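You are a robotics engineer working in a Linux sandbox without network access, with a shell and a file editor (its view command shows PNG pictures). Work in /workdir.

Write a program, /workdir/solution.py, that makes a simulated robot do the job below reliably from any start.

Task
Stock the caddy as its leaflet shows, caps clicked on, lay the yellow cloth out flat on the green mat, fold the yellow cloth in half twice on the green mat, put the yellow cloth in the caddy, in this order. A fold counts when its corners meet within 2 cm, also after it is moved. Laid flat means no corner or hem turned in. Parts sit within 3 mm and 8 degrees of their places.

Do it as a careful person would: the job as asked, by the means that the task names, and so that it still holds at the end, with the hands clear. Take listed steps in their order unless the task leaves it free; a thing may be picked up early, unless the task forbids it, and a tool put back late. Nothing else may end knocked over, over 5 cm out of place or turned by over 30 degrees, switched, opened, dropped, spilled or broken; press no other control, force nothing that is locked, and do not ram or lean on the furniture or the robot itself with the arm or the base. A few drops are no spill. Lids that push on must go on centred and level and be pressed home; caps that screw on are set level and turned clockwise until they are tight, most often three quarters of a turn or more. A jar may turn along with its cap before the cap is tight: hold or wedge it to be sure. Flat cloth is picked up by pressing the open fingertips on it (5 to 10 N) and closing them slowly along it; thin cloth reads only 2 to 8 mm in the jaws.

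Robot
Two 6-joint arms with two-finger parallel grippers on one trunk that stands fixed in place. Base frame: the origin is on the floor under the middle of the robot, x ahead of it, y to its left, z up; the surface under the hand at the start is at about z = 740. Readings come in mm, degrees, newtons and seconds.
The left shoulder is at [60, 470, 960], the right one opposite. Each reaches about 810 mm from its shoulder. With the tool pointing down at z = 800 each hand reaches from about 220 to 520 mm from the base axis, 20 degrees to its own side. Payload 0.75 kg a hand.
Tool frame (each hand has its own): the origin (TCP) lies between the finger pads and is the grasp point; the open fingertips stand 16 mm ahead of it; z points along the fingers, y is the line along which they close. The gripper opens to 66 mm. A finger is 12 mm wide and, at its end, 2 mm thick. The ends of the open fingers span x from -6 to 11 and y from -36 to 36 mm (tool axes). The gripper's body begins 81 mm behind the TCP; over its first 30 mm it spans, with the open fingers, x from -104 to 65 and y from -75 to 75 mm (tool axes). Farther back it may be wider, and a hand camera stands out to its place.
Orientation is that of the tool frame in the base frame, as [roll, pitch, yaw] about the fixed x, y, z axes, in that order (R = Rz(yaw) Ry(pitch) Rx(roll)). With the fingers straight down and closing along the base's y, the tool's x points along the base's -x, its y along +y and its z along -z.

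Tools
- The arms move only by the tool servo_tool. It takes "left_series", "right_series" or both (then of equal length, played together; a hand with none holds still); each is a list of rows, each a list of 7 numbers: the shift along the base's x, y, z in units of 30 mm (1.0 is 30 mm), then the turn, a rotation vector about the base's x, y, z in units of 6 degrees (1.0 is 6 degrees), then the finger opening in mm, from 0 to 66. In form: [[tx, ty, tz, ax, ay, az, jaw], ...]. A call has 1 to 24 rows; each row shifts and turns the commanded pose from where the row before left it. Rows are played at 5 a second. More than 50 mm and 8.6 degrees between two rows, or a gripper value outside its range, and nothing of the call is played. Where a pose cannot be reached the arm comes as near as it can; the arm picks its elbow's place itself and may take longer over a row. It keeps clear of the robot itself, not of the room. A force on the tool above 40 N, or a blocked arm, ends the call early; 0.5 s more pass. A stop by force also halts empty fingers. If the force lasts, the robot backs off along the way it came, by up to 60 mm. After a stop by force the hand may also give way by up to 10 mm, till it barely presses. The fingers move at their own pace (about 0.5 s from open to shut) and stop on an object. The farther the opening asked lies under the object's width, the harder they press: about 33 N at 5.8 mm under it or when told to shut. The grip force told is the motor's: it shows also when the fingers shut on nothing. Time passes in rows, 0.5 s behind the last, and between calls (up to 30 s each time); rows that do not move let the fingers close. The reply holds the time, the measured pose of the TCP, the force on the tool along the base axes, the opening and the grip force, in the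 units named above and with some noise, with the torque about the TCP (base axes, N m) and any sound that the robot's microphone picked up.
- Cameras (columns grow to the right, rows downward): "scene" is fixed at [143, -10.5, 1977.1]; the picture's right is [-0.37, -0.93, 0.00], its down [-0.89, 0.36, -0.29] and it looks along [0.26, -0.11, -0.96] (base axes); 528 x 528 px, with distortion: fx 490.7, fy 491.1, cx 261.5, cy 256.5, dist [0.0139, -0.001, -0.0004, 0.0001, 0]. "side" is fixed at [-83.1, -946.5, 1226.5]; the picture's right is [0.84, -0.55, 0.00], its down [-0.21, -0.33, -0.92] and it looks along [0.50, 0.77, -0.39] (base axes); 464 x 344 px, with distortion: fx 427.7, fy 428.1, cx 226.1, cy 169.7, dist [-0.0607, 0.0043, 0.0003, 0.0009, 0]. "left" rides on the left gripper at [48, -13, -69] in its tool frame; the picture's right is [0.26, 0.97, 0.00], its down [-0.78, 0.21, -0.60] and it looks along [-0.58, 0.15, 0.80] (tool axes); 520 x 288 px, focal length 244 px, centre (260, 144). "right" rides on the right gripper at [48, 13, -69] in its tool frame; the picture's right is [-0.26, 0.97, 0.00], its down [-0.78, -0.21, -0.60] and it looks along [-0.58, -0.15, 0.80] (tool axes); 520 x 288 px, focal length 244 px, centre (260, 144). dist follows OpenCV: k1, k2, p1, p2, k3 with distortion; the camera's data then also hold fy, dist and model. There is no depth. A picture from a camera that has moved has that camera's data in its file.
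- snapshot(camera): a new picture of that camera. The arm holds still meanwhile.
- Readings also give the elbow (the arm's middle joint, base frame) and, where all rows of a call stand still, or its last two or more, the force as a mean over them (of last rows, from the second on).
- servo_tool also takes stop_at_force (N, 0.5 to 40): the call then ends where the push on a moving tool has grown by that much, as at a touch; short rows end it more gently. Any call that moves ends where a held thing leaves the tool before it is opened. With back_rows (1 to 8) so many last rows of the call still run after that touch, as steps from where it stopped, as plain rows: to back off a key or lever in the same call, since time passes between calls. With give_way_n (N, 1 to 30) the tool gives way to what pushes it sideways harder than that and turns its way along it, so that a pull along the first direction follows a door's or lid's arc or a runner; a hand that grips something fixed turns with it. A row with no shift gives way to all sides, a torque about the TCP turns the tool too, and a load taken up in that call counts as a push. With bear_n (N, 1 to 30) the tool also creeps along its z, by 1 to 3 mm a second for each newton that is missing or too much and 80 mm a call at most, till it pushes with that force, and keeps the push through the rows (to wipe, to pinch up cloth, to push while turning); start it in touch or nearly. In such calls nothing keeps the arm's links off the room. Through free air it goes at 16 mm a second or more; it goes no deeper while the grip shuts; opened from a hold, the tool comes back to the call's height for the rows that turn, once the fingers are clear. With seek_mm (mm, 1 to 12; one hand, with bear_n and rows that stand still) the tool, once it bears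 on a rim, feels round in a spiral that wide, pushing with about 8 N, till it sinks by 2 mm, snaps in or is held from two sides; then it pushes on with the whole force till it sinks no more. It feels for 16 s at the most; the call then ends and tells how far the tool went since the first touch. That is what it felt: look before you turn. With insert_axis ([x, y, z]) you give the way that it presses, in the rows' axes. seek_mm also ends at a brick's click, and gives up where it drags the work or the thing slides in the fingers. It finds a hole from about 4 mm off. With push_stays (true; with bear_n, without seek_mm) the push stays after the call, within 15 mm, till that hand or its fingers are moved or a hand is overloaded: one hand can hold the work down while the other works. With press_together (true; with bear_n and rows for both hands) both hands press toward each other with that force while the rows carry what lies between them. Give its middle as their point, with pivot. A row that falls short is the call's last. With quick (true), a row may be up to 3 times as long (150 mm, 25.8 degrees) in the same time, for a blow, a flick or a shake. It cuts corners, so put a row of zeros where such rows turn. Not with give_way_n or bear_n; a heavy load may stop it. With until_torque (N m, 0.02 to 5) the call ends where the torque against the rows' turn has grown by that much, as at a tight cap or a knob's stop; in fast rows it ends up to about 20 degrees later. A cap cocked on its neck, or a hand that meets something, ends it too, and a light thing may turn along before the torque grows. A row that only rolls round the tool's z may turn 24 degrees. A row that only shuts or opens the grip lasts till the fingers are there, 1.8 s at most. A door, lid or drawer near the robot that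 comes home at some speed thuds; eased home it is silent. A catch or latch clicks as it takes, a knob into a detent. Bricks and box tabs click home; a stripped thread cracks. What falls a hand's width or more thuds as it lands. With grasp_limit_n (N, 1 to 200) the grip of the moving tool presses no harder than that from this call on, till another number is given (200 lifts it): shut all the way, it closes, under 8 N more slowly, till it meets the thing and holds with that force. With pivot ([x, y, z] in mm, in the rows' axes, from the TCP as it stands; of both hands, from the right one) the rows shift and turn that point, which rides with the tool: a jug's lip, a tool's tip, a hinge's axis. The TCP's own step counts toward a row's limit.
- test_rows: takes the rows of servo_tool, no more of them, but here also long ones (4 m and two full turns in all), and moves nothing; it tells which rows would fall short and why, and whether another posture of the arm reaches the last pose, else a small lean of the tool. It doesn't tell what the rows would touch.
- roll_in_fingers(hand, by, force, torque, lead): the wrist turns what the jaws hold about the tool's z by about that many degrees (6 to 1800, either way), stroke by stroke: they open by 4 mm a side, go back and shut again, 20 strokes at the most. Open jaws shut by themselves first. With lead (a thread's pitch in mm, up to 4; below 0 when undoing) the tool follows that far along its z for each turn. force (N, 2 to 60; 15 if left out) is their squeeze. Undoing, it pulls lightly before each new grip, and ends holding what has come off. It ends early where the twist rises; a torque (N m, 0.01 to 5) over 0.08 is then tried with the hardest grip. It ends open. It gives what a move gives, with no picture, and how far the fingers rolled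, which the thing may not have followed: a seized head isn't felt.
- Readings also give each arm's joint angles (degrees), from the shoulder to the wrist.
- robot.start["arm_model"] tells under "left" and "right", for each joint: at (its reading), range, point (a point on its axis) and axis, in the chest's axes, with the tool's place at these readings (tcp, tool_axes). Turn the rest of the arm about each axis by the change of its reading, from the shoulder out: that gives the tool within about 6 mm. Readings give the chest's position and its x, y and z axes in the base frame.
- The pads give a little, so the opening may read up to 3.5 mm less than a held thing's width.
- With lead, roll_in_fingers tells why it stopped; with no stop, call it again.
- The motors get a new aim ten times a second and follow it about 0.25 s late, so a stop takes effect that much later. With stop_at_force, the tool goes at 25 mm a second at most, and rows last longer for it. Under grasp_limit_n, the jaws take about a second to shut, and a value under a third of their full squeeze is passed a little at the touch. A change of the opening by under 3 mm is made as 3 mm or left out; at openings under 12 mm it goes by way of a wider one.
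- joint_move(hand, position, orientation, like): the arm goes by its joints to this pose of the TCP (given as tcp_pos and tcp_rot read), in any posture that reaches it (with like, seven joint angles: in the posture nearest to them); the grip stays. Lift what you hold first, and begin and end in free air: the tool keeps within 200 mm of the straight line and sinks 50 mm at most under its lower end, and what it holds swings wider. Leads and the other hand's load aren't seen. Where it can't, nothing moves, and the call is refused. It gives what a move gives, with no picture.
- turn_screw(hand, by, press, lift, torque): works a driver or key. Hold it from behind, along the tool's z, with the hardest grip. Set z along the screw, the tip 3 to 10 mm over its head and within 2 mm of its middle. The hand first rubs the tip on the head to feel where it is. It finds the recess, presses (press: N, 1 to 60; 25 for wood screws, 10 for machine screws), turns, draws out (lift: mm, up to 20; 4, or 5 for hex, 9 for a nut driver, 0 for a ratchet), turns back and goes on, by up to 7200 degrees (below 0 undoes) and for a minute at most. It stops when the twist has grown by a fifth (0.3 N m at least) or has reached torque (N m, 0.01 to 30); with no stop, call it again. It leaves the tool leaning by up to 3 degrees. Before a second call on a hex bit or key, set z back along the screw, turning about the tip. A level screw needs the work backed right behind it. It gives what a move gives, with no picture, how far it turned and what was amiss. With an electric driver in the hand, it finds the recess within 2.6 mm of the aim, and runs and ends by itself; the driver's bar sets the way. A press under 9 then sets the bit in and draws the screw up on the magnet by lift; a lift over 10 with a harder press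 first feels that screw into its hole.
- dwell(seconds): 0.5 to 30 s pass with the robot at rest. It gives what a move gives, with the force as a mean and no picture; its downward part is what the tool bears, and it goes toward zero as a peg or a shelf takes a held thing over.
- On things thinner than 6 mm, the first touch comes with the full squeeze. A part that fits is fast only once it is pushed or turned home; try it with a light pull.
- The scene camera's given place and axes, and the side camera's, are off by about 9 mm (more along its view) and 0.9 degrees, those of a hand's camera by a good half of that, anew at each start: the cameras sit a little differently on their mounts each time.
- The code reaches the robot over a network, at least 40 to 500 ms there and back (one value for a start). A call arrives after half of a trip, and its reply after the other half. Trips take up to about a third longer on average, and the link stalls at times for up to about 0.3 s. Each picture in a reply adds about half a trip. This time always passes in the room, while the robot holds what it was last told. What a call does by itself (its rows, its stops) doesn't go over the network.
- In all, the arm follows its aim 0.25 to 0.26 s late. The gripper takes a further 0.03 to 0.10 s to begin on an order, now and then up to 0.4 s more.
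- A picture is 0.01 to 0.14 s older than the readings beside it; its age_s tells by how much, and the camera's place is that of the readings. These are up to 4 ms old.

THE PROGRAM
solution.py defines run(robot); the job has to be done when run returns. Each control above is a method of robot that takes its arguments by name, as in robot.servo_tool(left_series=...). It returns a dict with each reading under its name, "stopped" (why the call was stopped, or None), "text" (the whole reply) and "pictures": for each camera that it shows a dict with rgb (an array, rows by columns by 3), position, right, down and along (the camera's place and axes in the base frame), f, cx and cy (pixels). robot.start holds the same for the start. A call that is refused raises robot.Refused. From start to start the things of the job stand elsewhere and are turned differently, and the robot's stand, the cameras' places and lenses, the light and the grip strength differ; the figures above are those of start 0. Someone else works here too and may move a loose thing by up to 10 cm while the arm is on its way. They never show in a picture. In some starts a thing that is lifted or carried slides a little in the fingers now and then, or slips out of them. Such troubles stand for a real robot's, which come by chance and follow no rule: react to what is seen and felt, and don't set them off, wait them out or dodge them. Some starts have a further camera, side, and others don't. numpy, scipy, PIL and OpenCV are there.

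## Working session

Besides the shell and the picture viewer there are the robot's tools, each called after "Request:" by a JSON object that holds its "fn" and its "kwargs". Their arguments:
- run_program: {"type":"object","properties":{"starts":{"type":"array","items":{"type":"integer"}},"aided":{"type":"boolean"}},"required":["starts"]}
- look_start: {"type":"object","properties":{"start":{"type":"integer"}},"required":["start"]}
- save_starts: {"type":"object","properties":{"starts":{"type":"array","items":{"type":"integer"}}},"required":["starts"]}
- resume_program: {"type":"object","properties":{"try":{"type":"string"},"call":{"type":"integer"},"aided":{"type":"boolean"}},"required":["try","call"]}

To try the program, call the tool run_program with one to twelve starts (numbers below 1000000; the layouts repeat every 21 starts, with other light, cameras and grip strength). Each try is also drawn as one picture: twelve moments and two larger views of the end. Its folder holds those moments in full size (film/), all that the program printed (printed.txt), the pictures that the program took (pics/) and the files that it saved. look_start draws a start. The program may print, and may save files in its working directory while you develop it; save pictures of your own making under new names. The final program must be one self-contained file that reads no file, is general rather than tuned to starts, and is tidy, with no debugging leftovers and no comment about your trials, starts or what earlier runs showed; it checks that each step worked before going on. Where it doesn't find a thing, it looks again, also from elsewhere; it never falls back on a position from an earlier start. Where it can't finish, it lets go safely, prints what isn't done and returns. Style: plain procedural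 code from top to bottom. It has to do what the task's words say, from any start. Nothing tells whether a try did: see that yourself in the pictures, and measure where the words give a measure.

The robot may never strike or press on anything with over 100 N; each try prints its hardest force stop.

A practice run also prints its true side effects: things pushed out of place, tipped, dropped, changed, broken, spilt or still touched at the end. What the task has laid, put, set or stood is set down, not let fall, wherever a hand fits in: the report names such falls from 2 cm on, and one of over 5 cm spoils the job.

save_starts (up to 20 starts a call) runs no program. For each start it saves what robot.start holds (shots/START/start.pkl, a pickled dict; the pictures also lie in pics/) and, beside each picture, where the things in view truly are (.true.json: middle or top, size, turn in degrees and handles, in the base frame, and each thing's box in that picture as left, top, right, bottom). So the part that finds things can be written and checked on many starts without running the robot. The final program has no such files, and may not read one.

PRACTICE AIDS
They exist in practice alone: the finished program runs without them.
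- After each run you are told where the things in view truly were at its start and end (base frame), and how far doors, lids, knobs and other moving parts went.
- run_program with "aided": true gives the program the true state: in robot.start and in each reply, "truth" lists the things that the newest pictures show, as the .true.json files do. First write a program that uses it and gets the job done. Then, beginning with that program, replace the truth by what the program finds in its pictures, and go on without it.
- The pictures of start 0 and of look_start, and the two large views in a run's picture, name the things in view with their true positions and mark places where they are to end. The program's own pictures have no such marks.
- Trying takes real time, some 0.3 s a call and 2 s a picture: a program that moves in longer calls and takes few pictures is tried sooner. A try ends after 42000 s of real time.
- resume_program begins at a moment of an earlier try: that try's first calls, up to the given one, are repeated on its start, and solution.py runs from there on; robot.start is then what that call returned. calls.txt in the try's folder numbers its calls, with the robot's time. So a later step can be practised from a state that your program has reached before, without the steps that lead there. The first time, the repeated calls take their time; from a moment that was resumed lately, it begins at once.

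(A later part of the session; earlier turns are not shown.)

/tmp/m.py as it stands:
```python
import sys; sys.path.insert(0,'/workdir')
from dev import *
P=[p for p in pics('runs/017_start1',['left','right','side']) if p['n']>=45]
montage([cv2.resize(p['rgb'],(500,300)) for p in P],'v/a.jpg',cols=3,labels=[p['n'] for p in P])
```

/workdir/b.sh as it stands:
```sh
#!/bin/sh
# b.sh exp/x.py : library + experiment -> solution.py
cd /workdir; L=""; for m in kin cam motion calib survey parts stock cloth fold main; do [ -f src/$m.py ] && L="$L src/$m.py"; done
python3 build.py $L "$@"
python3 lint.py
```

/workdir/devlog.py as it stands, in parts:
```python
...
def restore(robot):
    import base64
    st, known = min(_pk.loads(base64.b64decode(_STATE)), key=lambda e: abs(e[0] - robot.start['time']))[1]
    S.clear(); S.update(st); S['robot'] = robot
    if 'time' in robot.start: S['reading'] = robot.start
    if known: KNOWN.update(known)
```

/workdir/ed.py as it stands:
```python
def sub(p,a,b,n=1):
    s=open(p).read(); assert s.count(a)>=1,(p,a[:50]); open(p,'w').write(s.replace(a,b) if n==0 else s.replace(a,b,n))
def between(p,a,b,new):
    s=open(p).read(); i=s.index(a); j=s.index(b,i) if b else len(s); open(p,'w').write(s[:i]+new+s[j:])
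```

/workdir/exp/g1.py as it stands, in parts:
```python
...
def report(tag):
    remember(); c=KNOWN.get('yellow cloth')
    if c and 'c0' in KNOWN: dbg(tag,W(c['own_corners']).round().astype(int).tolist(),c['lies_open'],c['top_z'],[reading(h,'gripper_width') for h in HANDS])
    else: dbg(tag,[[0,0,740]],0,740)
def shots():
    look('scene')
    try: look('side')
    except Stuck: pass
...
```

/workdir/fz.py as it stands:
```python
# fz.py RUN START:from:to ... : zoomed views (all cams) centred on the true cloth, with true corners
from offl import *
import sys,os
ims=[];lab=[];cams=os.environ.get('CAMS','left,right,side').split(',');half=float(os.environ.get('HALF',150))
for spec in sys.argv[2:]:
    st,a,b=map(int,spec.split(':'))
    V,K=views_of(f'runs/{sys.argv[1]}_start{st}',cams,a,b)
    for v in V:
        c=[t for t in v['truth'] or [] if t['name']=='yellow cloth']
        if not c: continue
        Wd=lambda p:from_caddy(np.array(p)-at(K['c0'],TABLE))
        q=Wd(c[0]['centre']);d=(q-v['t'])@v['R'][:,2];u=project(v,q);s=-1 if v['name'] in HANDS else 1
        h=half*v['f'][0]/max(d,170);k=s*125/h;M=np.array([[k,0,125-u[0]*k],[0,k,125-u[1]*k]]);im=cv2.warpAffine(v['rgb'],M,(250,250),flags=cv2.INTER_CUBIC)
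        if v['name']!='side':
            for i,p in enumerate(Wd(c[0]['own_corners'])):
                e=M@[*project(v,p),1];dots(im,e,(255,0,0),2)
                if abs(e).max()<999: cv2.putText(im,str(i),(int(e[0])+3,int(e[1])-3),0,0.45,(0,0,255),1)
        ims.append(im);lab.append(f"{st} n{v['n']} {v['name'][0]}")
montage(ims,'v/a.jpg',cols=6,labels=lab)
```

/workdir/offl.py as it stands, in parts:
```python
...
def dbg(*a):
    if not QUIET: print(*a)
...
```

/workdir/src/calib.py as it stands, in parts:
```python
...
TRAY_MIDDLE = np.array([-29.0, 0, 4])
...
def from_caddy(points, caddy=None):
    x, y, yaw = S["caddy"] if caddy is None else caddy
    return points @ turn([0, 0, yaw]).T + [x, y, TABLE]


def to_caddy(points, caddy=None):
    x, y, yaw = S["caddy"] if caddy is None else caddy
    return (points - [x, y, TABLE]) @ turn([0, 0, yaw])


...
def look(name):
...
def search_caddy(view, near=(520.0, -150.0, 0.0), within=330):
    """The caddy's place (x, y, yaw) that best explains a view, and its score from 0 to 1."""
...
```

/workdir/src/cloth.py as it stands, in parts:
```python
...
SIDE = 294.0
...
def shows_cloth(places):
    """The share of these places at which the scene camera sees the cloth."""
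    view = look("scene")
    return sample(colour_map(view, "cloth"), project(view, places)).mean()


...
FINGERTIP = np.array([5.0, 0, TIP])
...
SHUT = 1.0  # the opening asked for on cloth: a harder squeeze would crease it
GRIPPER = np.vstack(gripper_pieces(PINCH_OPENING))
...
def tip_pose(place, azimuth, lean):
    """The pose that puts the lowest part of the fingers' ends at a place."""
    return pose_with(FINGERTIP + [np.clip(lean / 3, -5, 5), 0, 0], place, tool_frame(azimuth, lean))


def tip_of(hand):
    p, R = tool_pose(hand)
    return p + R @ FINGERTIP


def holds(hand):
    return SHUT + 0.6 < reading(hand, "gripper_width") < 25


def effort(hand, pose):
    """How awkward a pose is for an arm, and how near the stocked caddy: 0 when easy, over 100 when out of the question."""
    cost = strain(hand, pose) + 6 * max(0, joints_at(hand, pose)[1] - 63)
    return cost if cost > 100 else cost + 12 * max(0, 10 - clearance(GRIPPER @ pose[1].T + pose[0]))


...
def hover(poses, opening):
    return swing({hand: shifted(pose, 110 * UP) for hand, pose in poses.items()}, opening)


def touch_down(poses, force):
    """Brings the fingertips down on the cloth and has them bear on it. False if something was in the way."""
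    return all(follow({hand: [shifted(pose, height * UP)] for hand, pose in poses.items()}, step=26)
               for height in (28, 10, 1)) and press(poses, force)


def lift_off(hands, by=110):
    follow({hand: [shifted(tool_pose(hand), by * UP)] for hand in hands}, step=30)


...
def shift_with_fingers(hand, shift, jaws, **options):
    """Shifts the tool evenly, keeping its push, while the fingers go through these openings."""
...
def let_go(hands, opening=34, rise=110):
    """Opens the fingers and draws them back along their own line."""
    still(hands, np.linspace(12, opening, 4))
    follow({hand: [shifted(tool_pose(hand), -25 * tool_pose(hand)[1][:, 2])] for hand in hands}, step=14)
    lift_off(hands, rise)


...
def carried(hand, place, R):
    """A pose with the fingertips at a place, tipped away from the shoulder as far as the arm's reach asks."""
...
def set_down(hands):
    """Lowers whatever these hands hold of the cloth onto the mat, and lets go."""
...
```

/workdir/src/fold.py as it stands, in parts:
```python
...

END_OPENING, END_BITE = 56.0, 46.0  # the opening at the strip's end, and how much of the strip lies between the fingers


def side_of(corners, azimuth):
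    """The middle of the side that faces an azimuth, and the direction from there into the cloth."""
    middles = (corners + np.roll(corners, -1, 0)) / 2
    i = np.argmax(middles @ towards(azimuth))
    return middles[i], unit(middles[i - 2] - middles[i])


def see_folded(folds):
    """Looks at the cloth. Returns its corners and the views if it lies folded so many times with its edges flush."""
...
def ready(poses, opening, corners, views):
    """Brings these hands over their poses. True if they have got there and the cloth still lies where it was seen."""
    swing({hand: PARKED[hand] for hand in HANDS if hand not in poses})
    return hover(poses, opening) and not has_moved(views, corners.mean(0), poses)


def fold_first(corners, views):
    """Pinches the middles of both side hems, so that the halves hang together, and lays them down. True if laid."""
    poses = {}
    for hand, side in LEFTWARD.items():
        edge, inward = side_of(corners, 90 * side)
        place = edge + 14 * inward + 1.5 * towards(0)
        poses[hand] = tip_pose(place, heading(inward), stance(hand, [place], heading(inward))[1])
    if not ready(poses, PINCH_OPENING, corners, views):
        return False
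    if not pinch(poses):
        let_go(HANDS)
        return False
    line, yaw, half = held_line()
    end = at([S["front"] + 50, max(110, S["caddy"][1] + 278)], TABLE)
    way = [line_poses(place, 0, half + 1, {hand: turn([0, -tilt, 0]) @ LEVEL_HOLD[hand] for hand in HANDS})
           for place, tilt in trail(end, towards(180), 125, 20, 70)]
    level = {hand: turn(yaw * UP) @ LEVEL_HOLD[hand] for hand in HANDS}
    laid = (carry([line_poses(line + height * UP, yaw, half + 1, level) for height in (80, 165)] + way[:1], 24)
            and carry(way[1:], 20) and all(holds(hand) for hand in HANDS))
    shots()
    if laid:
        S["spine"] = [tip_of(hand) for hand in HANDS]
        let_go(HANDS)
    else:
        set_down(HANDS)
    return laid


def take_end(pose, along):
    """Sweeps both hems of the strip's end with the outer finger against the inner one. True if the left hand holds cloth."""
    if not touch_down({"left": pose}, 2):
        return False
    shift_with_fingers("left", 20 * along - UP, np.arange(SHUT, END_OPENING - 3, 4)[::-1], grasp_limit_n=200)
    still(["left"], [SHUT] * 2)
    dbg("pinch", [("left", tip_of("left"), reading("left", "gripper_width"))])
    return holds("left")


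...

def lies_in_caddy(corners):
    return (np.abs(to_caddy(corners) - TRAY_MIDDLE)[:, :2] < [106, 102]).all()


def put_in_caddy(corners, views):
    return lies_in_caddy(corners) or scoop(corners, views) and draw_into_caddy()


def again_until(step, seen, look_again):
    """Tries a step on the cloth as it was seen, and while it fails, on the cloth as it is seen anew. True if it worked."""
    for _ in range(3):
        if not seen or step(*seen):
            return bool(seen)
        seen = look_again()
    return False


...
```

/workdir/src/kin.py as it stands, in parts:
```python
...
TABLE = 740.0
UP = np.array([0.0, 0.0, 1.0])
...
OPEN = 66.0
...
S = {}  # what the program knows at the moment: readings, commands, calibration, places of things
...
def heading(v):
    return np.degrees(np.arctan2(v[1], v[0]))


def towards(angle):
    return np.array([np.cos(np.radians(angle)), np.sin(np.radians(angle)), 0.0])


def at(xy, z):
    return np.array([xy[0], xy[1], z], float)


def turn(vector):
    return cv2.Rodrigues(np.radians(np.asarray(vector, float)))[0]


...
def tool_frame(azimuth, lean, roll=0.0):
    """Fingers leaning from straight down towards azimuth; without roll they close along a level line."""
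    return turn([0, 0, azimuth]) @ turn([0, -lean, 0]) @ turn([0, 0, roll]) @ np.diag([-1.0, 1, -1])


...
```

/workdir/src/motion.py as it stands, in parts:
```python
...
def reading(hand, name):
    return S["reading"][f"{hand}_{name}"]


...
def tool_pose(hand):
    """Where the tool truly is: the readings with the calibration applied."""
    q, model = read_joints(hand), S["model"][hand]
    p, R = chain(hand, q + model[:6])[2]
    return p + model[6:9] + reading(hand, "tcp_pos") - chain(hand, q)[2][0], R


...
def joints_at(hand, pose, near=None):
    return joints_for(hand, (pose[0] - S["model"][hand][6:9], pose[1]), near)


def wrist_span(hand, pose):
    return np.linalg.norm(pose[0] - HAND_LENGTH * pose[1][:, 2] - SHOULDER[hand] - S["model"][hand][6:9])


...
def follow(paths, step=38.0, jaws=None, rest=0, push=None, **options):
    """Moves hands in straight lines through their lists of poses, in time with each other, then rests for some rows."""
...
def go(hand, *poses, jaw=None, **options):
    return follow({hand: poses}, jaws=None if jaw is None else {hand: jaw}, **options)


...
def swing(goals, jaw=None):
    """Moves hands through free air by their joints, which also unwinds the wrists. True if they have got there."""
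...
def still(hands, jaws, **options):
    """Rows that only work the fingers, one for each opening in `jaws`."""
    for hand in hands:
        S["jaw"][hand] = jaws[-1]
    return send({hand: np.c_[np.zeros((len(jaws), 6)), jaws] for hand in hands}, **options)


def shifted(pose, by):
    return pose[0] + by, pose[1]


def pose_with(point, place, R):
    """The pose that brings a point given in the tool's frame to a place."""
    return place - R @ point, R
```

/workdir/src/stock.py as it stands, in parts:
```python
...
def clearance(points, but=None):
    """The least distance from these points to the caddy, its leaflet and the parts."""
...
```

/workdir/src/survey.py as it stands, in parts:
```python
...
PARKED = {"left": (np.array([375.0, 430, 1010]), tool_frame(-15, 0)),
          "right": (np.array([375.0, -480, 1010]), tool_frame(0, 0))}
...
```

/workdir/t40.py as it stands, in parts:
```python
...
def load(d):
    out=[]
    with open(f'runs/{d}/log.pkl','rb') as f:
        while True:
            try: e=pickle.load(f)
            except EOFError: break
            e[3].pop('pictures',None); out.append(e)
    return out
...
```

View /workdir/v/a.jpg

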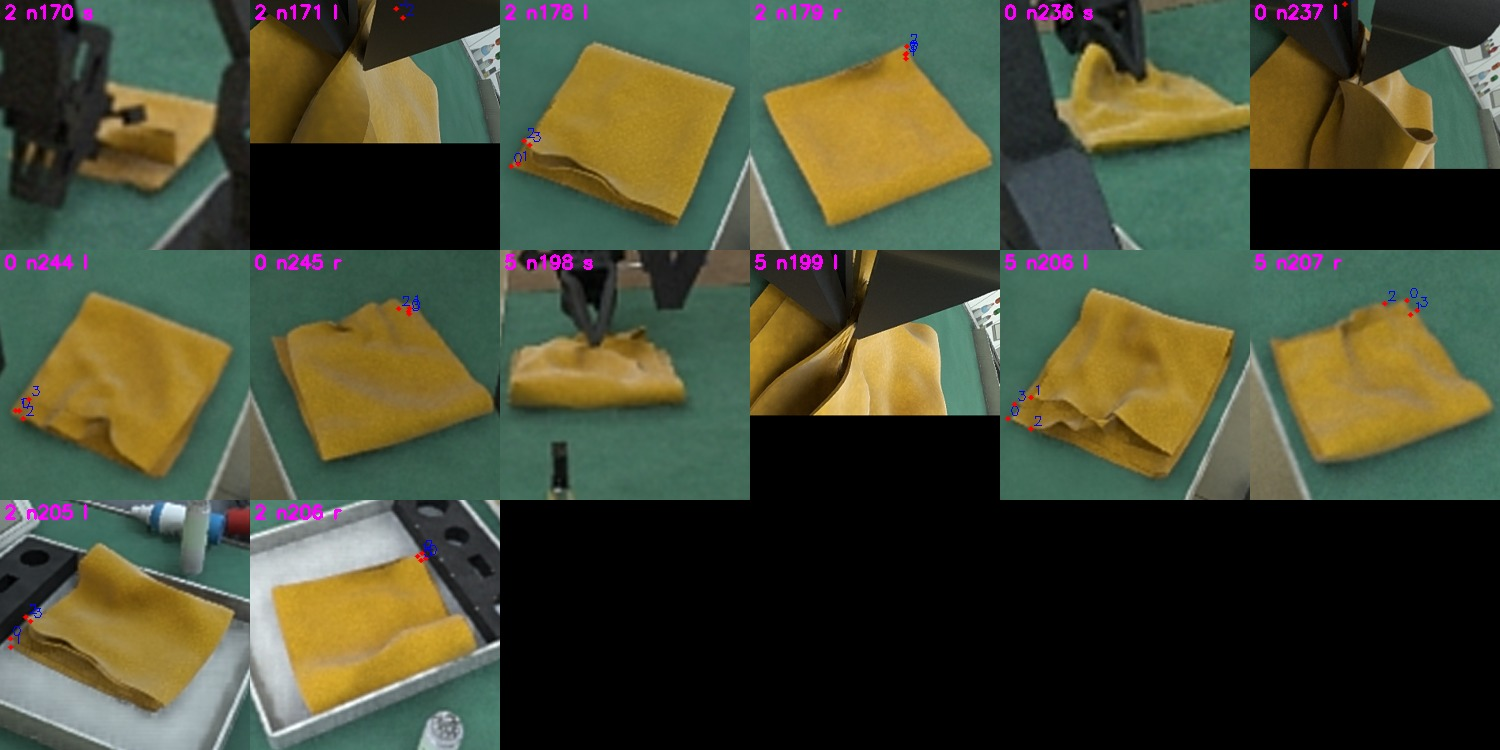

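```bash
cd /workdir && cat > t41.py <<'E'
from offl import *
import offl;offl.QUIET=True
along=np.array([0,1.,0]);across=np.array([1.,0,0])
for s in (0,2,3,5,9,11,13):
  st=None
  with open(f'runs/038_start{s}/state.pkl','rb') as f:
    while True:
        try: st=pickle.load(f)
        except EOFError: break
  S.update(st[1][0])
  x=S['front']+102; cy=max(114+0.3*(S['front']-255),S['caddy'][1]+286)
  edge=np.array([x,cy-3,740.])
  print(s,S['caddy'][:2].round(),round(S['front']),round(cy))
  for az in (15,22,30,38):
    c=towards(az+90); row=[]
    for lean in (30,35,40,45):
      ps=[tip_pose(edge+d*c,az,lean) for d in (12,34)]
      row.append((lean,[int(effort('right',p)) for p in ps],int(wrist_span('right',ps[1])),int(joints_at('right',ps[1])[1])))
    print('  ',az,row)
  for lean_end,t in ((40,0),(40,15),(25,15),(15,20),(5,25)):
    out=[]
    for k,(y,h) in enumerate(((300,70),(150,80),(10,80),(-15,62),(-35,38),(-44,26))):
      l=40+(lean_end-40)*min(1,k/2)
      pose=pose_with(FINGERTIP,from_caddy(np.array([-29.,y,h])),turn([t,0,0])@tool_frame(27,l))
      out.append((int(joints_at('right',pose)[4]),int(clearance(GRIPPER@pose[1].T+pose[0]))))
    print('    ',lean_end,t,out)
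E
python3 t41.py
```

```text
0 [ 493. -310.] 246 111
   15 [(30, [256, 323], 614, 81), (35, [238, 326], 606, 82), (40, [28, 280], 599, 74), (45, [25, 268], 593, 72)]
   22 [(30, [27, 281], 601, 74), (35, [11, 251], 592, 70), (40, [2, 235], 583, 67), (45, [3, 29], 575, 66)]
   30 [(30, [4, 236], 588, 67), (35, [0, 15], 577, 64), (40, [1, 2], 566, 63), (45, [4, 3], 557, 62)]
   38 [(30, [1, 8], 576, 63), (35, [0, 0], 563, 61), (40, [1, 0], 551, 59), (45, [8, 4], 540, 58)]
     40 0 [(25, 102), (9, 48), (-6, 48), (-11, 30), (-16, 6), (-18, -5)]
     40 15 [(8, 87), (-12, 42), (-24, 42), (-29, 24), (-33, 0), (-35, -11)]
     25 15 [(8, 87), (5, 42), (21, 43), (22, 25), (22, 1), (23, -10)]
     15 20 [(-8, 76), (12, 40), (32, 41), (32, 23), (31, 0), (30, -12)]
     5 25 [(-12, 71), (18, 39), (45, 40), (44, 22), (42, -1), (41, -13)]
2 [ 497. -209.] 254 114
   15 [(30, [274, 323], 618, 81), (35, [250, 326], 610, 81), (40, [237, 300], 603, 77), (45, [32, 281], 597, 74)]
   22 [(30, [239, 320], 606, 81), (35, [20, 264], 596, 72), (40, [8, 244], 587, 69), (45, [4, 236], 580, 67)]
   30 [(30, [13, 249], 593, 69), (35, [1, 24], 581, 66), (40, [0, 9], 571, 64), (45, [3, 3], 561, 62)]
   38 [(30, [2, 18], 581, 65), (35, [0, 2], 568, 62), (40, [0, 0], 556, 60), (45, [7, 3], 545, 59)]
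     40 0 [(43, 101), (20, 48), (5, 48), (-5, 30), (-9, 6), (-11, -5)]
     40 15 [(20, 87), (-6, 42), (-15, 42), (-20, 24), (-25, 0), (-28, -11)]
     25 15 [(20, 87), (8, 42), (16, 43), (15, 25), (14, 1), (15, -10)]
     15 20 [(14, 76), (11, 40), (29, 41), (27, 23), (26, 0), (25, -12)]
     5 25 [(8, 71), (16, 39), (42, 40), (40, 22), (38, -1), (37, -13)]
3 [ 550. -253.] 305 129
   15 [(30, [326, 330], 650, 81), (35, [329, 333], 641, 81), (40, [334, 337], 633, 82), (45, [339, 343], 625, 84)]
   22 [(30, [324, 328], 638, 81), (35, [327, 330], 627, 81), (40, [292, 334], 617, 83), (45, [267, 339], 609, 84)]
   30 [(30, [322, 325], 625, 81), (35, [277, 327], 613, 82), (40, [246, 293], 602, 76), (45, [31, 263], 591, 72)]
   38 [(30, [296, 322], 614, 81), (35, [245, 279], 600, 74), (40, [21, 245], 587, 69), (45, [8, 27], 576, 66)]
     40 0 [(37, 102), (16, 48), (2, 48), (-3, 30), (-7, 6), (-9, -5)]
     40 15 [(15, 87), (-2, 42), (-17, 42), (-21, 24), (-25, 0), (-26, -11)]
     25 15 [(15, 87), (10, 42), (22, 43), (22, 25), (21, 1), (21, -10)]
     15 20 [(8, 76), (16, 40), (36, 41), (34, 23), (33, 0), (32, -12)]
     5 25 [(2, 71), (22, 39), (49, 40), (48, 22), (46, -1), (45, -13)]
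5 [ 511. -275.] 267 118
   15 [(30, [320, 324], 626, 81), (35, [276, 328], 618, 81), (40, [256, 332], 610, 83), (45, [248, 314], 604, 80)]
   22 [(30, [264, 322], 614, 81), (35, [238, 301], 604, 78), (40, [23, 265], 595, 72), (45, [17, 252], 587, 70)]
   30 [(30, [32, 278], 601, 74), (35, [10, 242], 589, 68), (40, [1, 23], 578, 66), (45, [3, 14], 569, 64)]
   38 [(30, [11, 237], 589, 68), (35, [1, 12], 576, 64), (40, [0, 0], 563, 62), (45, [6, 2], 552, 60)]
     40 0 [(31, 101), (13, 48), (-1, 48), (-6, 30), (-12, 6), (-14, -5)]
     40 15 [(11, 87), (-7, 42), (-20, 42), (-25, 24), (-29, 0), (-31, -11)]
     25 15 [(11, 87), (6, 42), (20, 43), (20, 25), (20, 1), (20, -10)]
     15 20 [(6, 76), (12, 40), (32, 41), (32, 23), (30, 0), (29, -12)]
     5 25 [(-5, 70), (19, 39), (45, 40), (44, 22), (42, -1), (41, -13)]
9 [ 499. -258.] 255 114
   15 [(30, [278, 324], 619, 81), (35, [252, 327], 611, 82), (40, [240, 305], 604, 78), (45, [235, 284], 597, 75)]
   22 [(30, [242, 321], 607, 81), (35, [22, 267], 597, 72), (40, [11, 247], 588, 69), (45, [6, 238], 580, 68)]
   30 [(30, [15, 251], 594, 70), (35, [2, 26], 582, 66), (40, [0, 11], 571, 64), (45, [3, 4], 562, 63)]
   38 [(30, [2, 20], 582, 65), (35, [0, 2], 568, 62), (40, [0, 0], 556, 60), (45, [7, 3], 546, 59)]
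     40 0 [(33, 101), (14, 48), (-2, 48), (-6, 30), (-12, 6), (-15, -5)]
     40 15 [(13, 87), (-7, 42), (-19, 42), (-24, 24), (-29, 0), (-31, -11)]
     25 15 [(13, 87), (4, 42), (18, 43), (18, 25), (18, 1), (18, -10)]
     15 20 [(8, 76), (10, 40), (30, 41), (29, 23), (28, 0), (27, -12)]
     5 25 [(-7, 71), (16, 39), (43, 40), (42, 22), (40, -1), (39, -13)]
11 [ 496. -163.] 253 123
   15 [(30, [321, 326], 627, 81), (35, [279, 329], 619, 82), (40, [260, 333], 611, 83), (45, [252, 340], 605, 84)]
   22 [(30, [266, 323], 615, 81), (35, [240, 310], 605, 79), (40, [26, 270], 596, 73), (45, [20, 257], 588, 71)]
   30 [(30, [233, 281], 601, 74), (35, [12, 245], 590, 69), (40, [1, 26], 579, 66), (45, [3, 18], 570, 65)]
   38 [(30, [11, 238], 589, 68), (35, [1, 14], 576, 64), (40, [0, 1], 564, 62), (45, [5, 2], 553, 61)]
     40 0 [(60, 101), (26, 48), (10, 48), (-7, 30), (-8, 6), (-10, -5)]
     40 15 [(30, 87), (8, 42), (-11, 42), (-16, 24), (-22, 0), (-24, -11)]
     25 15 [(30, 87), (13, 42), (15, 43), (13, 25), (11, 1), (11, -10)]
     15 20 [(22, 76), (14, 40), (28, 41), (26, 23), (24, 0), (23, -12)]
     5 25 [(15, 71), (17, 39), (41, 40), (39, 22), (37, -1), (36, -13)]
13 [ 495. -261.] 251 113
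   15 [(30, [266, 322], 617, 81), (35, [244, 326], 608, 82), (40, [233, 290], 601, 76), (45, [29, 275], 595, 73)]
   22 [(30, [234, 300], 604, 77), (35, [16, 258], 594, 71), (40, [5, 240], 586, 68), (45, [3, 233], 578, 67)]
   30 [(30, [9, 243], 591, 68), (35, [1, 20], 579, 65), (40, [1, 6], 569, 63), (45, [4, 3], 560, 62)]
   38 [(30, [2, 13], 579, 64), (35, [0, 1], 566, 61), (40, [0, 0], 554, 59), (45, [7, 4], 543, 58)]
     40 0 [(33, 101), (14, 48), (-2, 48), (-7, 30), (-12, 6), (-15, -5)]
     40 15 [(13, 87), (-8, 42), (-20, 42), (-24, 24), (-29, 0), (-32, -11)]
     25 15 [(13, 87), (4, 42), (18, 43), (18, 25), (18, 1), (19, -10)]
     15 20 [(8, 76), (10, 40), (30, 41), (29, 23), (28, 0), (27, -12)]
     5 25 [(-8, 71), (16, 39), (43, 40), (42, 22), (40, -1), (39, -13)]
```

```bash
cd /workdir && cat src/cam.py && grep -n "def colour_map" -B25 -A16 src/parts.py && grep -n "TRAY_MIDDLE =\|CADDY_HIGH =" src/*.py && cat ed.py
```

```text
# ---------------------------------------------------------------- cameras and outlines

def project(view, points):
    """Pixels (column, row) of points; those behind the camera go far off the picture."""
    c = (points - view["t"]) @ view["R"]
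    depth = c[..., 2:]
    xy = np.where(depth > 5, c[..., :2] / np.maximum(depth, 5), 50.0)
    r2 = np.minimum((xy**2).sum(-1, keepdims=True), 1.5)
    return xy * (1 + view["k"][0] * r2 + view["k"][1] * r2**2) * view["f"] + view["centre"]


def rays(view, pixels):
    seen = (np.asarray(pixels, float) - view["centre"]) / view["f"]
    xy = seen
    for _ in range(4):
        r2 = (xy**2).sum(-1, keepdims=True)
        xy = seen / (1 + view["k"][0] * r2 + view["k"][1] * r2**2)
    d = np.concatenate([xy, np.ones_like(xy[..., :1])], -1) @ view["R"].T
    return d / np.linalg.norm(d, axis=-1, keepdims=True)


def on_plane(view, pixels, z):
    d = rays(view, pixels)
    return view["t"] + d * (z - view["t"][2]) / np.minimum(d[..., 2:], -1e-3)


def sample(image, pixels, outside=0.0, order=1):
    return ndimage.map_coordinates(image, [pixels[..., 1], pixels[..., 0]], order=order, cval=outside)


def raw_view(name, picture):
    """A picture with its camera as the robot reports it."""
    u, _, v = np.linalg.svd(np.array([picture["right"], picture["down"], picture["along"]], float).T)
    return {"name": name, "rgb": picture["rgb"], "R": u @ v, "t": np.array(picture["position"], float),
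            "f": np.array([picture["f"], picture.get("fy", picture["f"])], float),
            "centre": np.array([picture["cx"], picture["cy"]]) - 0.5, "k": list(picture.get("dist", [0, 0]))[:2],
            "free": np.ones(picture["rgb"].shape[:2], np.float32)}


def nudged(view, x):
    """The view with its camera turned (x[:3]) and shifted (x[3:6]) in its own axes."""
    return dict(view, R=view["R"] @ turn(x[:3]), t=view["t"] + view["R"] @ x[3:6])


def line_samples(a, b, outward, step):
    """Rows of (point, tangent, outward direction) along a straight edge."""
    count = max(2, int(np.linalg.norm(b - a) / step))
    points = a + ((np.arange(count) + 0.5) / count)[:, None] * (b - a)
    return np.c_[points, np.tile(np.r_[unit(b - a), outward], (count, 1))]


def box_outline(low, high, eye, step):
    """Samples of those edges of an upright box that form its outline seen from `eye`."""
    ends, out = np.array([low, high], float), []
    for along in range(3):
        i, j = (along + 1) % 3, (along + 2) % 3
        for si in (0, 1):
            for sj in (0, 1):
                if ((eye[i] > ends[si, i]) == si) == ((eye[j] > ends[sj, j]) == sj):
                    continue
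                a, outward = ends[0].copy(), np.zeros(3)
                a[i], a[j] = ends[si, i], ends[sj, j]
                outward[i], outward[j] = 2 * si - 1, 2 * sj - 1
                b = a.copy()
                b[along] = ends[1, along]
                out.append(line_samples(a, b, outward, step))
    return np.vstack(out)


def find_edges(view, image, samples, radius, least):
    """Searches across each sample for the place where `image` rises outwards.

    Returns the pixels found, the outline's normals and which samples found an edge."""
    points = samples[:, :3]
    start = project(view, points)
    along = project(view, points + 0.5 * samples[:, 3:6]) - start
    along /= np.maximum(np.linalg.norm(along, axis=1, keepdims=True), 1e-9)
    normal = along[:, ::-1] * [1, -1]
    normal *= np.sign(((project(view, points + 0.5 * samples[:, 6:9]) - start) * normal).sum(1))[:, None]
    steps = np.arange(-radius - 1, radius + 1.01, 0.5)
    line = start[:, None] + steps[:, None] * normal[:, None]
    profile = sum(sample(image, line + k * along[:, None], np.nan) for k in (-1, 0, 1)) / 3
    free = sample(view["free"], line, order=0)
    rise = np.nan_to_num(profile[:, 2:] - profile[:, :-2]) * free[:, 1:-1]
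    steps = steps[1:-1]
    row = np.arange(len(points))
    best = np.clip((rise * np.exp(-0.7 * (steps / radius)**2)).argmax(1), 1, len(steps) - 2)
    before, peak, after = rise[row, best - 1], rise[row, best], rise[row, best + 1]
    offset = steps[best] + 0.5 * np.clip(0.5 * (before - after) / np.minimum(before - 2 * peak + after, -1e-6), -1, 1)
    found = (peak > least) & (free[:, len(steps) // 2 + 1] > 0) & (peak >= before) & (peak >= after)
    return start + offset[:, None] * normal, normal, found


def edge_errors(view, points, pixels, normals):
    return ((project(view, points) - pixels) * normals).sum(1)

1-
2-# ---------------------------------------------------------------- finding the parts
3-
4-# Profiles from the foot up: height, radius and the colour above that height. For the flat brush, half its thickness.
5-PROFILES = {
6-    "bottle": [(0, 17, "blue"), (28, 17, "pale"), (68, 17, "blue"), (75, 16.5, "blue"), (82, 11, "pale"),
7-               (86, 11, "pale"), (87, 9, "pale"), (96, 9, "pale"), (97, 6, "pale"), (106, 6, "pale")],
8-    "tube": [(0, 12, "pale"), (72, 12, "pale"), (73, 11, "pale"), (76, 11, "pale"), (77, 8, "any"), (83, 8, "any")],
9-    "brush": [(0, 7, "yellow"), (30, 7, "yellow"), (58, 5, "any"), (67, 5, "dark"), (68, 4.2, "dark"), (90, 4.2, "dark")],
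10-    "puffer": [(0, 14, "red"), (26, 14, "red"), (32, 18, "red"), (40, 20.4, "red"), (48, 21, "red"), (57, 19.6, "red"),
11-               (65, 16, "red"), (71, 11, "red"), (75, 4.5, "dark"), (112, 1.5, "dark")],
12-    "lid": [(0, 12.3, "green"), (16, 12.3, "green")],
13-    "cap": [(0, 11, "orange"), (24, 11, "orange")]}
14-BRUSH_HALF_WIDTH = 12.6
15-HUES = {"blue": (205, 22, 0.5), "red": (0, 13, 0.6), "orange": (23, 9, 0.45), "yellow": (45, 10, 0.62),
16-        "green": (122, 17, 0.45), "cloth": (40, 17, 0.4)}
17-
18-
19:def colour_map(view, colour):
20-    """How much each pixel looks like a colour, from 0 to 1."""
21-    maps = view.setdefault("maps", {})
22-    if colour not in maps:
23-        hue, sat, val = hue_sat_val(view)
24-        level = mat_brightness(view)
25-        if colour == "mat":
26-            maps[colour] = mat_colour(view) * (1 - colour_map(view, "green"))
27-        elif colour == "any":
28-            maps[colour] = 1 - colour_map(view, "mat")
29-        elif colour == "pale":
30-            maps[colour] = ramp(sat, 0.3 + 0.12 * hue_near(hue, 80, 45), 0.2) * ramp(val, 0.5 * level, 0.7 * level)
31-        elif colour == "dark":
32-            maps[colour] = ramp(val, 0.75 * level, 0.55 * level) * ramp(sat, 0.55, 0.4)
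33-        else:
34-            middle, width, least = HUES[colour]
35-            dim = 0.35 * level if colour == "cloth" else 0.08
src/calib.py:32:CADDY_LOW, CADDY_HIGH = np.array([-133.0, -100, 0]), np.array([133.0, 100, 28])
src/calib.py:34:TRAY_MIDDLE = np.array([-29.0, 0, 4])
def sub(p,a,b,n=1):
    s=open(p).read(); assert s.count(a)>=1,(p,a[:50]); open(p,'w').write(s.replace(a,b) if n==0 else s.replace(a,b,n))
def between(p,a,b,new):
    s=open(p).read(); i=s.index(a); j=s.index(b,i) if b else len(s); open(p,'w').write(s[:i]+new+s[j:])
```

```bash
cd /workdir && cp src/fold.py exp/fold_038.py && cp src/cloth.py exp/cloth_038.py && cat > e1.py <<'E'
from ed import *
F='src/fold.py'
sub(F,'''END_OPENING, END_BITE = 56.0, 46.0  # the opening at the strip's end, and how much of the strip lies between the fingers
''','''EDGE_OPENING = 56.0
''')
sub(F,'''end = at([S["front"] + 50, max(110, S["caddy"][1] + 278)], TABLE)''','''end = at([S["front"] + 48, max(0.4 * S["front"] + 16, S["caddy"][1] + 290)], TABLE)''')
between(F,'def take_end(','def lies_in_caddy','''def edge_grip(hand, corners, bite, tilt, aside=0, further=0):
    """For a pinch across the middle of the cloth's right side: its cost, its lean and its pose.

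    The inner finger stands on the cloth, `bite` from that side; the tilt brings the outer one down on the mat."""
    edge, inward = side_of(corners, -90)
    across = np.cross(inward, UP)
    place = edge + (bite - EDGE_OPENING / 2) * inward + aside * across
    cost, lean = min((lean + max(effort(hand, tip_pose(place + by * inward, heading(across), lean)) for by in (0, further)), lean)
                     for lean in range(0, 36, 5))
    p, R = tip_pose(place + tilt / 2.2 * UP, heading(across), lean)
    return cost, lean, pose_with(FINGERTIP, p + R @ FINGERTIP, turn(tilt * across) @ R)


def take_edge(hand, pose, inward):
    """Pins all layers with the inner finger and sweeps their edge up against it with the outer one. True if they are held."""
    if touch_down({hand: pose}, 2):
        shift_with_fingers(hand, 20 * inward - UP, np.arange(SHUT, EDGE_OPENING - 3, 4)[::-1], grasp_limit_n=200)
        still([hand], [SHUT] * 2)
        dbg("pinch", [(hand, tip_of(hand), reading(hand, "gripper_width"))])
    if not holds(hand):
        let_go([hand])
    return holds(hand)


def release_edge(hand, onward):
    """Opens the fingers so that the one on the far side of `onward` stays where it is."""
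    closing = tool_pose(hand)[1][:, 1]
    shift_with_fingers(hand, 19 * np.sign(closing @ onward) * closing, (11, 21, 31, 40))


def pat(corner, inward):
    """Presses a corner of the folded cloth flat with the left hand's open fingertips."""
    across = np.cross(inward, UP)
    poses = {"left": tip_pose(corner - 14 * inward - 47 * across + 4 * UP, heading(inward), 0)}
    if hover(poses, OPEN):
        touch_down(poses, 6)
    lift_off(poses)


def fold_second(corners, views):
    """Takes the strip's right end by both hems and turns it over onto the left end. True if turned."""
    (end, along), far = side_of(corners, -90), side_of(corners, 90)[0]
    across = np.cross(along, UP)
    cost, lean, pose = edge_grip("left", corners, 46, 4.5, 6)
    if cost > 150 or not ready({"left": pose}, EDGE_OPENING, corners, views) or not take_edge("left", pose, along):
        return False
    start, goal = at(tip_of("left"), TABLE), far - 36 * along + 12 * across
    report("pinched"); dbg("  lean", lean, "tip", (start - end).round(1), "end", end.round(), "far", far.round())
    # Too much lean would bring the tilted hand in line with the forearm, where the wrist cannot follow.
    arc = [carried("left", start + share * (goal - start) + height * UP,
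                   turn(-tilt * across) @ turn(max(0, lean - 8) * min(1, 3 * share) * along) @ pose[1])
           for share, height, tilt in ((0.08, 40, 10), (0.28, 72, 25), (0.5, 80, 40), (0.72, 66, 50), (0.9, 38, 50), (1, 20, 50))]
    bared = np.array([end + a * along + b * across for a in range(10, 46, 5) for b in range(-55, 56, 10)])
    both = go("left", *arc[:3], step=18) and holds("left") and shows_cloth(bared) < 0.15
    report("mid"); dbg("  left behind", shows_cloth(bared))
    if not (both and go("left", *arc[3:], step=18) and go("left", arc[-1]) and holds("left")):
        dbg("fold: back")
        go("left", *arc[2::-1], shifted(pose, 14 * UP), step=18)
        let_go(["left"])
        return False
    shots(); look("left"); report("over"); dbg("  tip", tip_of("left"), tip_of("left") - goal)
    release_edge("left", along)
    go("left", shifted(tool_pose("left"), 55 * along), step=12)
    lift_off(["left"])
    look("left"); report("open")
    pat(far + SIDE / 4 * across, along)
    return True


def bring_nearer(corners, views):
    """Draws the pad by its folded edge to where the right hand can take it. True if it was held all the way."""
    edge, inward = side_of(corners, -90)
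    way = min(edge[1] + 20 - max(0, S["caddy"][1] + 195), 150)
    cost, _, pose = edge_grip("left", corners, 36, 6, further=-way)
    if cost > 150 or not ready({"left": pose}, EDGE_OPENING, corners, views) or not take_edge("left", pose, inward):
        return False
    shots(); look("left"); report("taken")
    pose = tool_pose("left")
    done = go("left", *[shifted(pose, height * UP - by * inward) for by, height in ((14, 16), (way, 16))], step=14) and holds("left")
    shots(); report("drawn")
    release_edge("left", -inward)
    lift_off(["left"])
    return done


def draw_into_caddy(corners, views):
    """Takes the pad by its folded edge, trails it over the caddy's wall and lays it on the floor inside. True if so laid."""
    caddy, score = search_caddy(views[0], S["caddy"], 120)
    dbg("  caddy", caddy - S["caddy"], round(score, 2))
    if score > 0.7 and np.linalg.norm((caddy - S["caddy"])[:2]) > 14:
        S["caddy"] = caddy
    inward = side_of(corners, -90)[1]
    cost, lean, pose = edge_grip("right", corners, 36, 6, further=20)
    if cost > 150 or not ready({"right": pose}, EDGE_OPENING, corners, views) or not take_edge("right", pose, inward):
        return False
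    shots(); look("right"); report("taken"); dbg("  lean", lean)
    tip, onward = tip_of("right"), towards(S["caddy"][2] - 90)
    way = [carried("right", tip - 20 * inward + 25 * UP, pose[1])] + [
        carried("right", from_caddy(np.array([TRAY_MIDDLE[0], y, height])),
                turn(tilt * towards(S["caddy"][2])) @ tool_frame(S["caddy"][2], 0))
        for y, height, tilt in ((min(to_caddy(tip)[1] - 100, 140), 76, 10), (15, 76, 14), (-15, 60, 18), (-36, 38, 22), (-44, 22, 25))]
    done = go("right", *way[:2], step=20)
    shots(); report("hang")
    done = done and go("right", *way[2:], step=16) and holds("right")
    shots(); report("laid"); dbg("  tip", to_caddy(tip_of("right")))
    if done:
        release_edge("right", onward)
        lift_off(["right"])
    else:
        set_down(["right"])
    return done


''')
between(F,'def put_in_caddy','def again_until','''def within_right_reach(corners, views):
    return edge_grip("right", corners, 36, 6, further=20)[0] < 45 or bring_nearer(corners, views)


def put_in_caddy(corners, views):
    return lies_in_caddy(corners) or draw_into_caddy(corners, views)


''')
E
python3 e1.py && cat > exp/f10.py <<'E'
def run(robot):
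    restore(robot); S.update(slack={1:4,2:99})
    try:
        seen=see_folded(2); c=seen[0]; far,inw=side_of(c,90)
        pat(far+SIDE/4*np.cross(-inw,UP),-inw)
        again_until(within_right_reach, see_folded(2), lambda: see_folded(2))
        again_until(put_in_caddy, see_folded(2), lambda: see_folded(2))
        see_folded(2)
    except Stuck as e: print(e)
    swing(PARKED, OPEN); shots(); report('END')
E
cat > t41.py <<'E'
from offl import *
import offl;offl.QUIET=True
along=np.array([0,1.,0]);across=np.array([1.,0,0])
def rect(x,y0,y1): return np.array([[x-73,y0,740],[x+73,y0,740],[x+73,y1,740],[x-73,y1,740.]])
def J(h,p): q=joints_at(h,p); return (int(effort(h,p)),int(q[3]),int(q[4]),int(q[5]))
for s in (0,2,3,5,9,11,13):
  st=None
  with open(f'runs/038_start{s}/state.pkl','rb') as f:
    while True:
        try: st=pickle.load(f)
        except EOFError: break
  S.update(st[1][0])
  x=S['front']+101; cy=max(0.4 * S["front"] + 16, S["caddy"][1] + 290)
  cost,lean,pose=edge_grip('left',rect(x,cy-150,cy+148),46,4.5,6)
  start=at(pose[0],740)+18*along;goal=np.array([x+12,cy+112,740])
  arc = [carried("left", start + share * (goal - start) + height * UP,
                   turn(-tilt * across) @ turn(max(0, lean - 8) * min(1, 3 * share) * along) @ pose[1])
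           for share, height, tilt in ((0.08, 40, 10), (0.28, 72, 25), (0.5, 80, 40), (0.72, 66, 50), (0.9, 38, 50), (1, 20, 50))]
  print(s,S['caddy'][:2].round(),round(cy),'fold2',round(cost),lean,[J('left',a)[1:] for a in arc], arc[-1][1][:,2])
  pad=rect(x,cy-3,cy+148); way = min(cy-3 + 20 - max(0, S["caddy"][1] + 195), 150)
  print('   right direct',edge_grip('right',pad,36,6,further=20)[:2],'way',round(way),edge_grip('left',pad,36,6,further=-way)[:2],'right',[edge_grip('right',pad-(way-k)*along,36,6,further=20)[:2] for k in (10,25,40)])
  print('   ',[J('right',carried("right", from_caddy(np.array([TRAY_MIDDLE[0], y, height])),turn(tilt * towards(S["caddy"][2])) @ tool_frame(S["caddy"][2], 0))) for y, height, tilt in ((140, 76, 10), (15, 76, 14), (-15, 60, 18), (-36, 38, 22), (-44, 22, 25))], 'pat',J('left',tip_pose(np.array([x+26,cy+134,744]),90,0)),J('left',tip_pose(np.array([x+26,cy+134,744]),-90,0)))
E
python3 t41.py
```

```text
0 [ 493. -310.] 114 fold2 3 0 [(-3, 60, -52), (-21, 42, -32), (-54, 35, 7), (-77, 41, 40), (-80, 43, 50), (-80, 44, 56)] [ 0.   -0.71 -0.7 ]
   right direct (np.float64(325.038029960725), 0) way 131 (np.float64(1.4834663485454769), 0) right [(np.float64(2.199832981617817), 0), (np.float64(5.429897201366401), 0), (np.float64(14.672920145363122), 10)]
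    [(0, 10, 56, 27), (0, 17, 51, 5), (0, 23, 48, -5), (121, 30, 47, -15), (328, 35, 46, -22)] pat (3, 0, 39, -123) (0, 0, 39, 55)
2 [ 497. -209.] 118 fold2 4 0 [(-3, 60, -51), (-21, 42, -31), (-54, 35, 7), (-77, 41, 39), (-79, 43, 49), (-80, 44, 55)] [ 0.   -0.71 -0.7 ]
   right direct (np.float64(325.7990038875357), 0) way 135 (np.float64(2.476607729128631), 0) right [(np.float64(3.262296592648539), 0), (np.float64(9.316647225169788), 5), (np.float64(16.906196821426036), 10)]
    [(0, 8, 67, 38), (0, 15, 53, 20), (0, 22, 48, 9), (121, 29, 44, -1), (328, 36, 43, -9)] pat (3, 0, 39, -122) (0, 0, 40, 55)
3 [ 550. -253.] 138 fold2 10 5 [(0, 58, -49), (-18, 40, -29), (-53, 34, 9), (-75, 41, 40), (-77, 43, 49), (-78, 44, 54)] [ 0.09 -0.71 -0.7 ]
   right direct (np.float64(336.4960775036377), 0) way 150 (np.float64(14.16968012442075), 10) right [(np.float64(19.221005605452433), 15), (np.float64(28.14461451617734), 25), (np.float64(40.42893618621686), 35)]
    [(2, 8, 71, 31), (0, 15, 59, 13), (0, 21, 55, 4), (121, 27, 52, -4), (328, 32, 51, -11)] pat (1, 0, 44, -116) (0, 0, 44, 61)
5 [ 511. -275.] 123 fold2 0 0 [(-3, 57, -52), (-21, 39, -31), (-57, 33, 10), (-80, 40, 43), (-82, 43, 53), (-82, 44, 59)] [ 0.   -0.71 -0.7 ]
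   right direct (np.float64(328.314432566631), 0) way 140 (np.float64(0.0), 0) right [(np.float64(4.965349308032927), 0), (np.float64(13.79468174029492), 10), (np.float64(20.133119936989374), 15)]
    [(0, 9, 62, 32), (0, 16, 53, 12), (0, 22, 49, 2), (121, 30, 46, -8), (328, 35, 45, -15)] pat (3, 0, 36, -123) (0, 0, 37, 55)
9 [ 499. -258.] 118 fold2 5 0 [(-3, 61, -51), (-21, 43, -31), (-53, 36, 7), (-76, 41, 38), (-78, 43, 48), (-79, 44, 54)] [ 0.   -0.71 -0.7 ]
   right direct (np.float64(326.8350271630089), 0) way 135 (np.float64(3.60327947160539), 0) right [(np.float64(3.381817623435097), 0), (np.float64(9.428789787317896), 5), (np.float64(18.820024350419317), 15)]
    [(0, 9, 61, 33), (0, 16, 52, 13), (0, 23, 48, 2), (121, 30, 46, -8), (328, 36, 44, -16)] pat (3, 0, 40, -122) (0, 0, 40, 56)
11 [ 496. -163.] 127 fold2 0 0 [(-3, 58, -51), (-21, 41, -30), (-56, 35, 9), (-78, 41, 41), (-79, 43, 52), (-80, 44, 57)] [ 0.   -0.71 -0.7 ]
   right direct (np.float64(328.4946579171956), 0) way 112 (np.float64(0.0), 0) right [(np.float64(19.000277385485475), 15), (np.float64(28.91681225668725), 25), (np.float64(54.64677498474276), 30)]
    [(4, 7, 70, 42), (0, 14, 55, 25), (0, 20, 49, 16), (121, 28, 44, 5), (328, 35, 42, -2)] pat (3, 0, 37, -122) (0, 0, 38, 56)
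13 [ 495. -261.] 116 fold2 2 0 [(-3, 59, -52), (-21, 41, -32), (-56, 34, 8), (-79, 40, 41), (-81, 42, 52), (-82, 43, 58)] [ 0.   -0.71 -0.7 ]
   right direct (np.float64(325.2945772584937), 0) way 133 (np.float64(0.278548787760144), 0) right [(np.float64(2.8317126026289827), 0), (np.float64(8.913841979325014), 5), (np.float64(15.22073403210203), 10)]
    [(0, 9, 61, 33), (0, 16, 51, 13), (0, 23, 48, 2), (121, 30, 45, -8), (328, 36, 44, -16)] pat (3, 0, 37, -124) (0, 0, 38, 54)
```

```bash
cd /workdir && python3 - <<'E'
from ed import *
sub('src/fold.py','4 * UP, heading(inward), 0)}','4 * UP, heading(-inward), 0)}')
sub('src/fold.py','further=20)[0] < 45','further=20)[0] < 70')
E
./b.sh exp/cl.py exp/f10.py --resume 038_start13 143
```

```text
undefined TAB in quick_prepare
duplicates ['release']
```

Request:
{"fn": "resume_program", "kwargs": {"try": "038_start13", "call": 143, "aided": true}}

```text
start 13: the program ran to its end; ended at 307 s after 66 calls; force stops 0; side effects: none; picture: runs/039_start13/film.png
truly, at the start (base frame, mm): blue spray bottle middle [504.0, 33.0, 793.0], turned 24.0 degrees; swab tube middle [326.0, -223.0, 781.0], turned 152.0 degrees; yellow dusting brush middle [424.0, -403.0, 785.0], turned -61.0 degrees; red air puffer middle [382.0, -82.0, 796.0], turned 68.0 degrees; orange spray cap middle [317.0, -281.0, 752.0], turned 93.0 degrees; green swab lid middle [374.0, -415.0, 748.0], turned -58.0 degrees; yellow cloth middle [426.0, 8.0, 758.0], its own corners [[401.0, 60.0, 741.0], [340.0, 4.0, 748.0], [508.0, -81.0, 741.0], [476.0, 65.0, 763.0]], 27% lying open; green mat top [574.0, 15.0, 740.0], turned -90.0 degrees; caddy top [471.0, -260.0, 744.0], turned -90.0 degrees; white cleaning caddy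 middle [500.0, -260.0, 754.0], turned -90.0 degrees; caddy leaflet middle [753.0, -246.0, 873.0], turned -90.0 degrees; brass thumb nut middle [357.0, -570.0, 750.0], turned -90.0 degrees
truly, at the end (base frame, mm): blue spray bottle middle [515.0, -543.0, 757.0], turned 85.0 degrees; swab tube middle [326.0, -223.0, 781.0], turned 152.0 degrees; yellow dusting brush middle [424.0, -403.0, 785.0], turned -61.0 degrees; red air puffer middle [519.0, -435.0, 763.0], turned -8.0 degrees; orange spray cap middle [317.0, -281.0, 752.0], turned 93.0 degrees; green swab lid middle [374.0, -415.0, 748.0], turned -58.0 degrees; yellow cloth middle [472.0, -246.0, 748.0], its own corners [[559.0, -215.0, 755.0], [544.0, -175.0, 745.0], [545.0, -173.0, 746.0], [542.0, -176.0, 758.0]], 28% lying open; green mat top [574.0, 15.0, 740.0], turned -90.0 degrees; caddy top [471.0, -260.0, 744.0], turned -90.0 degrees; brass thumb nut middle [357.0, -570.0, 750.0], turned -90.0 degrees; finned aluminium block middle [447.0, -598.0, 757.0], turned -86.0 degrees; brass thumb nut middle [357.0, -626.0, 750.0], turned -90.0 degrees; burnt processor middle [262.0, -583.0, 755.0], turned -90.0 degrees; pink chip rest middle [262.0, -583.0, 746.0], turned -90.0 degrees; white cleaning caddy middle [500.0, -260.0, 754.0], turned -90.0 degrees; white data lead middle [392.0, 722.0, 743.0]
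```

```bash
cd /workdir; cut -c1-220 runs/039_start13/dbg.txt; CAMS=side,left,right HALF=110 python3 fz.py 039 13:0:99
```

```text
[5 231s] FOLD2 [[418, 250, 755], [418, 259, 741], [421, 261, 742], [416, 255, 755]] 0.27 760.0 [66.1, 65.5] 
[5 231s]   area 0 flaw 5.7 [151. 151. 146. 144.] [[277.0, 105.0], [427.0, 107.0], [417.0, 257.0], [271.0, 249.0]]
[16 245s] FOLD2 [[418, 252, 752], [418, 259, 741], [420, 261, 742], [417, 257, 751]] 0.27 757.0 [66.1, 65.5] 
[16 245s]   area 0 flaw 5.5 [151. 151. 145. 144.] [[276.0, 105.0], [427.0, 107.0], [416.0, 258.0], [271.0, 249.0]]
[19 252s] lost 0
[25 261s] pinch [('left', array([349. , 126.3, 743.2]), 6.3)]
[28 261s] taken [[425, 237, 748], [418, 259, 741], [420, 261, 742], [417, 256, 753]] 0.25 760.0 [6.3, 65.5] 
[31 264s] drawn [[430, 116, 746], [425, 144, 741], [427, 146, 742], [423, 139, 753]] 0.26 773.0 [2.4, 65.5] 
[38 273s] FOLD2 [[435, 117, 749], [425, 144, 741], [427, 146, 742], [423, 140, 753]] 0.27 763.0 [66.1, 65.5] 
[38 273s]   area 0 flaw 6.5 [150. 158. 154. 147.] [[287.0, -13.0], [437.0, -15.0], [431.0, 143.0], [278.0, 134.0]]
[38 273s]   caddy [0. 0. 0.] 0.95
[41 279s] lost 0
[47 288s] pinch [('right', array([366.7,   9.9, 740.9]), 6.3)]
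[50 288s] taken [[437, 119, 749], [425, 144, 741], [427, 147, 742], [423, 142, 753]] 0.26 760.0 [66.1, 6.3] 
[50 288s]   lean 0
[53 291s] hang [[531, -29, 748], [508, 3, 741], [510, 4, 742], [507, 1, 754]] 0.22 828.0 [66.1, 2.4] 
[56 295s] laid [[554, -217, 756], [540, -177, 745], [542, -175, 746], [538, -178, 758]] 0.26 786.0 [66.1, 2.1] 
[56 295s]   tip [-31.7 -40.   30.9]
[63 303s] FOLD2 [[554, -217, 755], [540, -177, 745], [541, -175, 746], [538, -178, 758]] 0.28 766.0 [66.1, 66.1] 
[63 303s]   area 0 flaw 12.1 [153. 179. 160. 154.] [[385.0, -317.0], [535.0, -349.0], [554.0, -171.0], [394.0, -163.0]]
[66 306s] END [[554, -217, 755], [540, -177, 745], [541, -175, 746], [538, -178, 758]] 0.28 766.0 [66.1, 66.1] 
```

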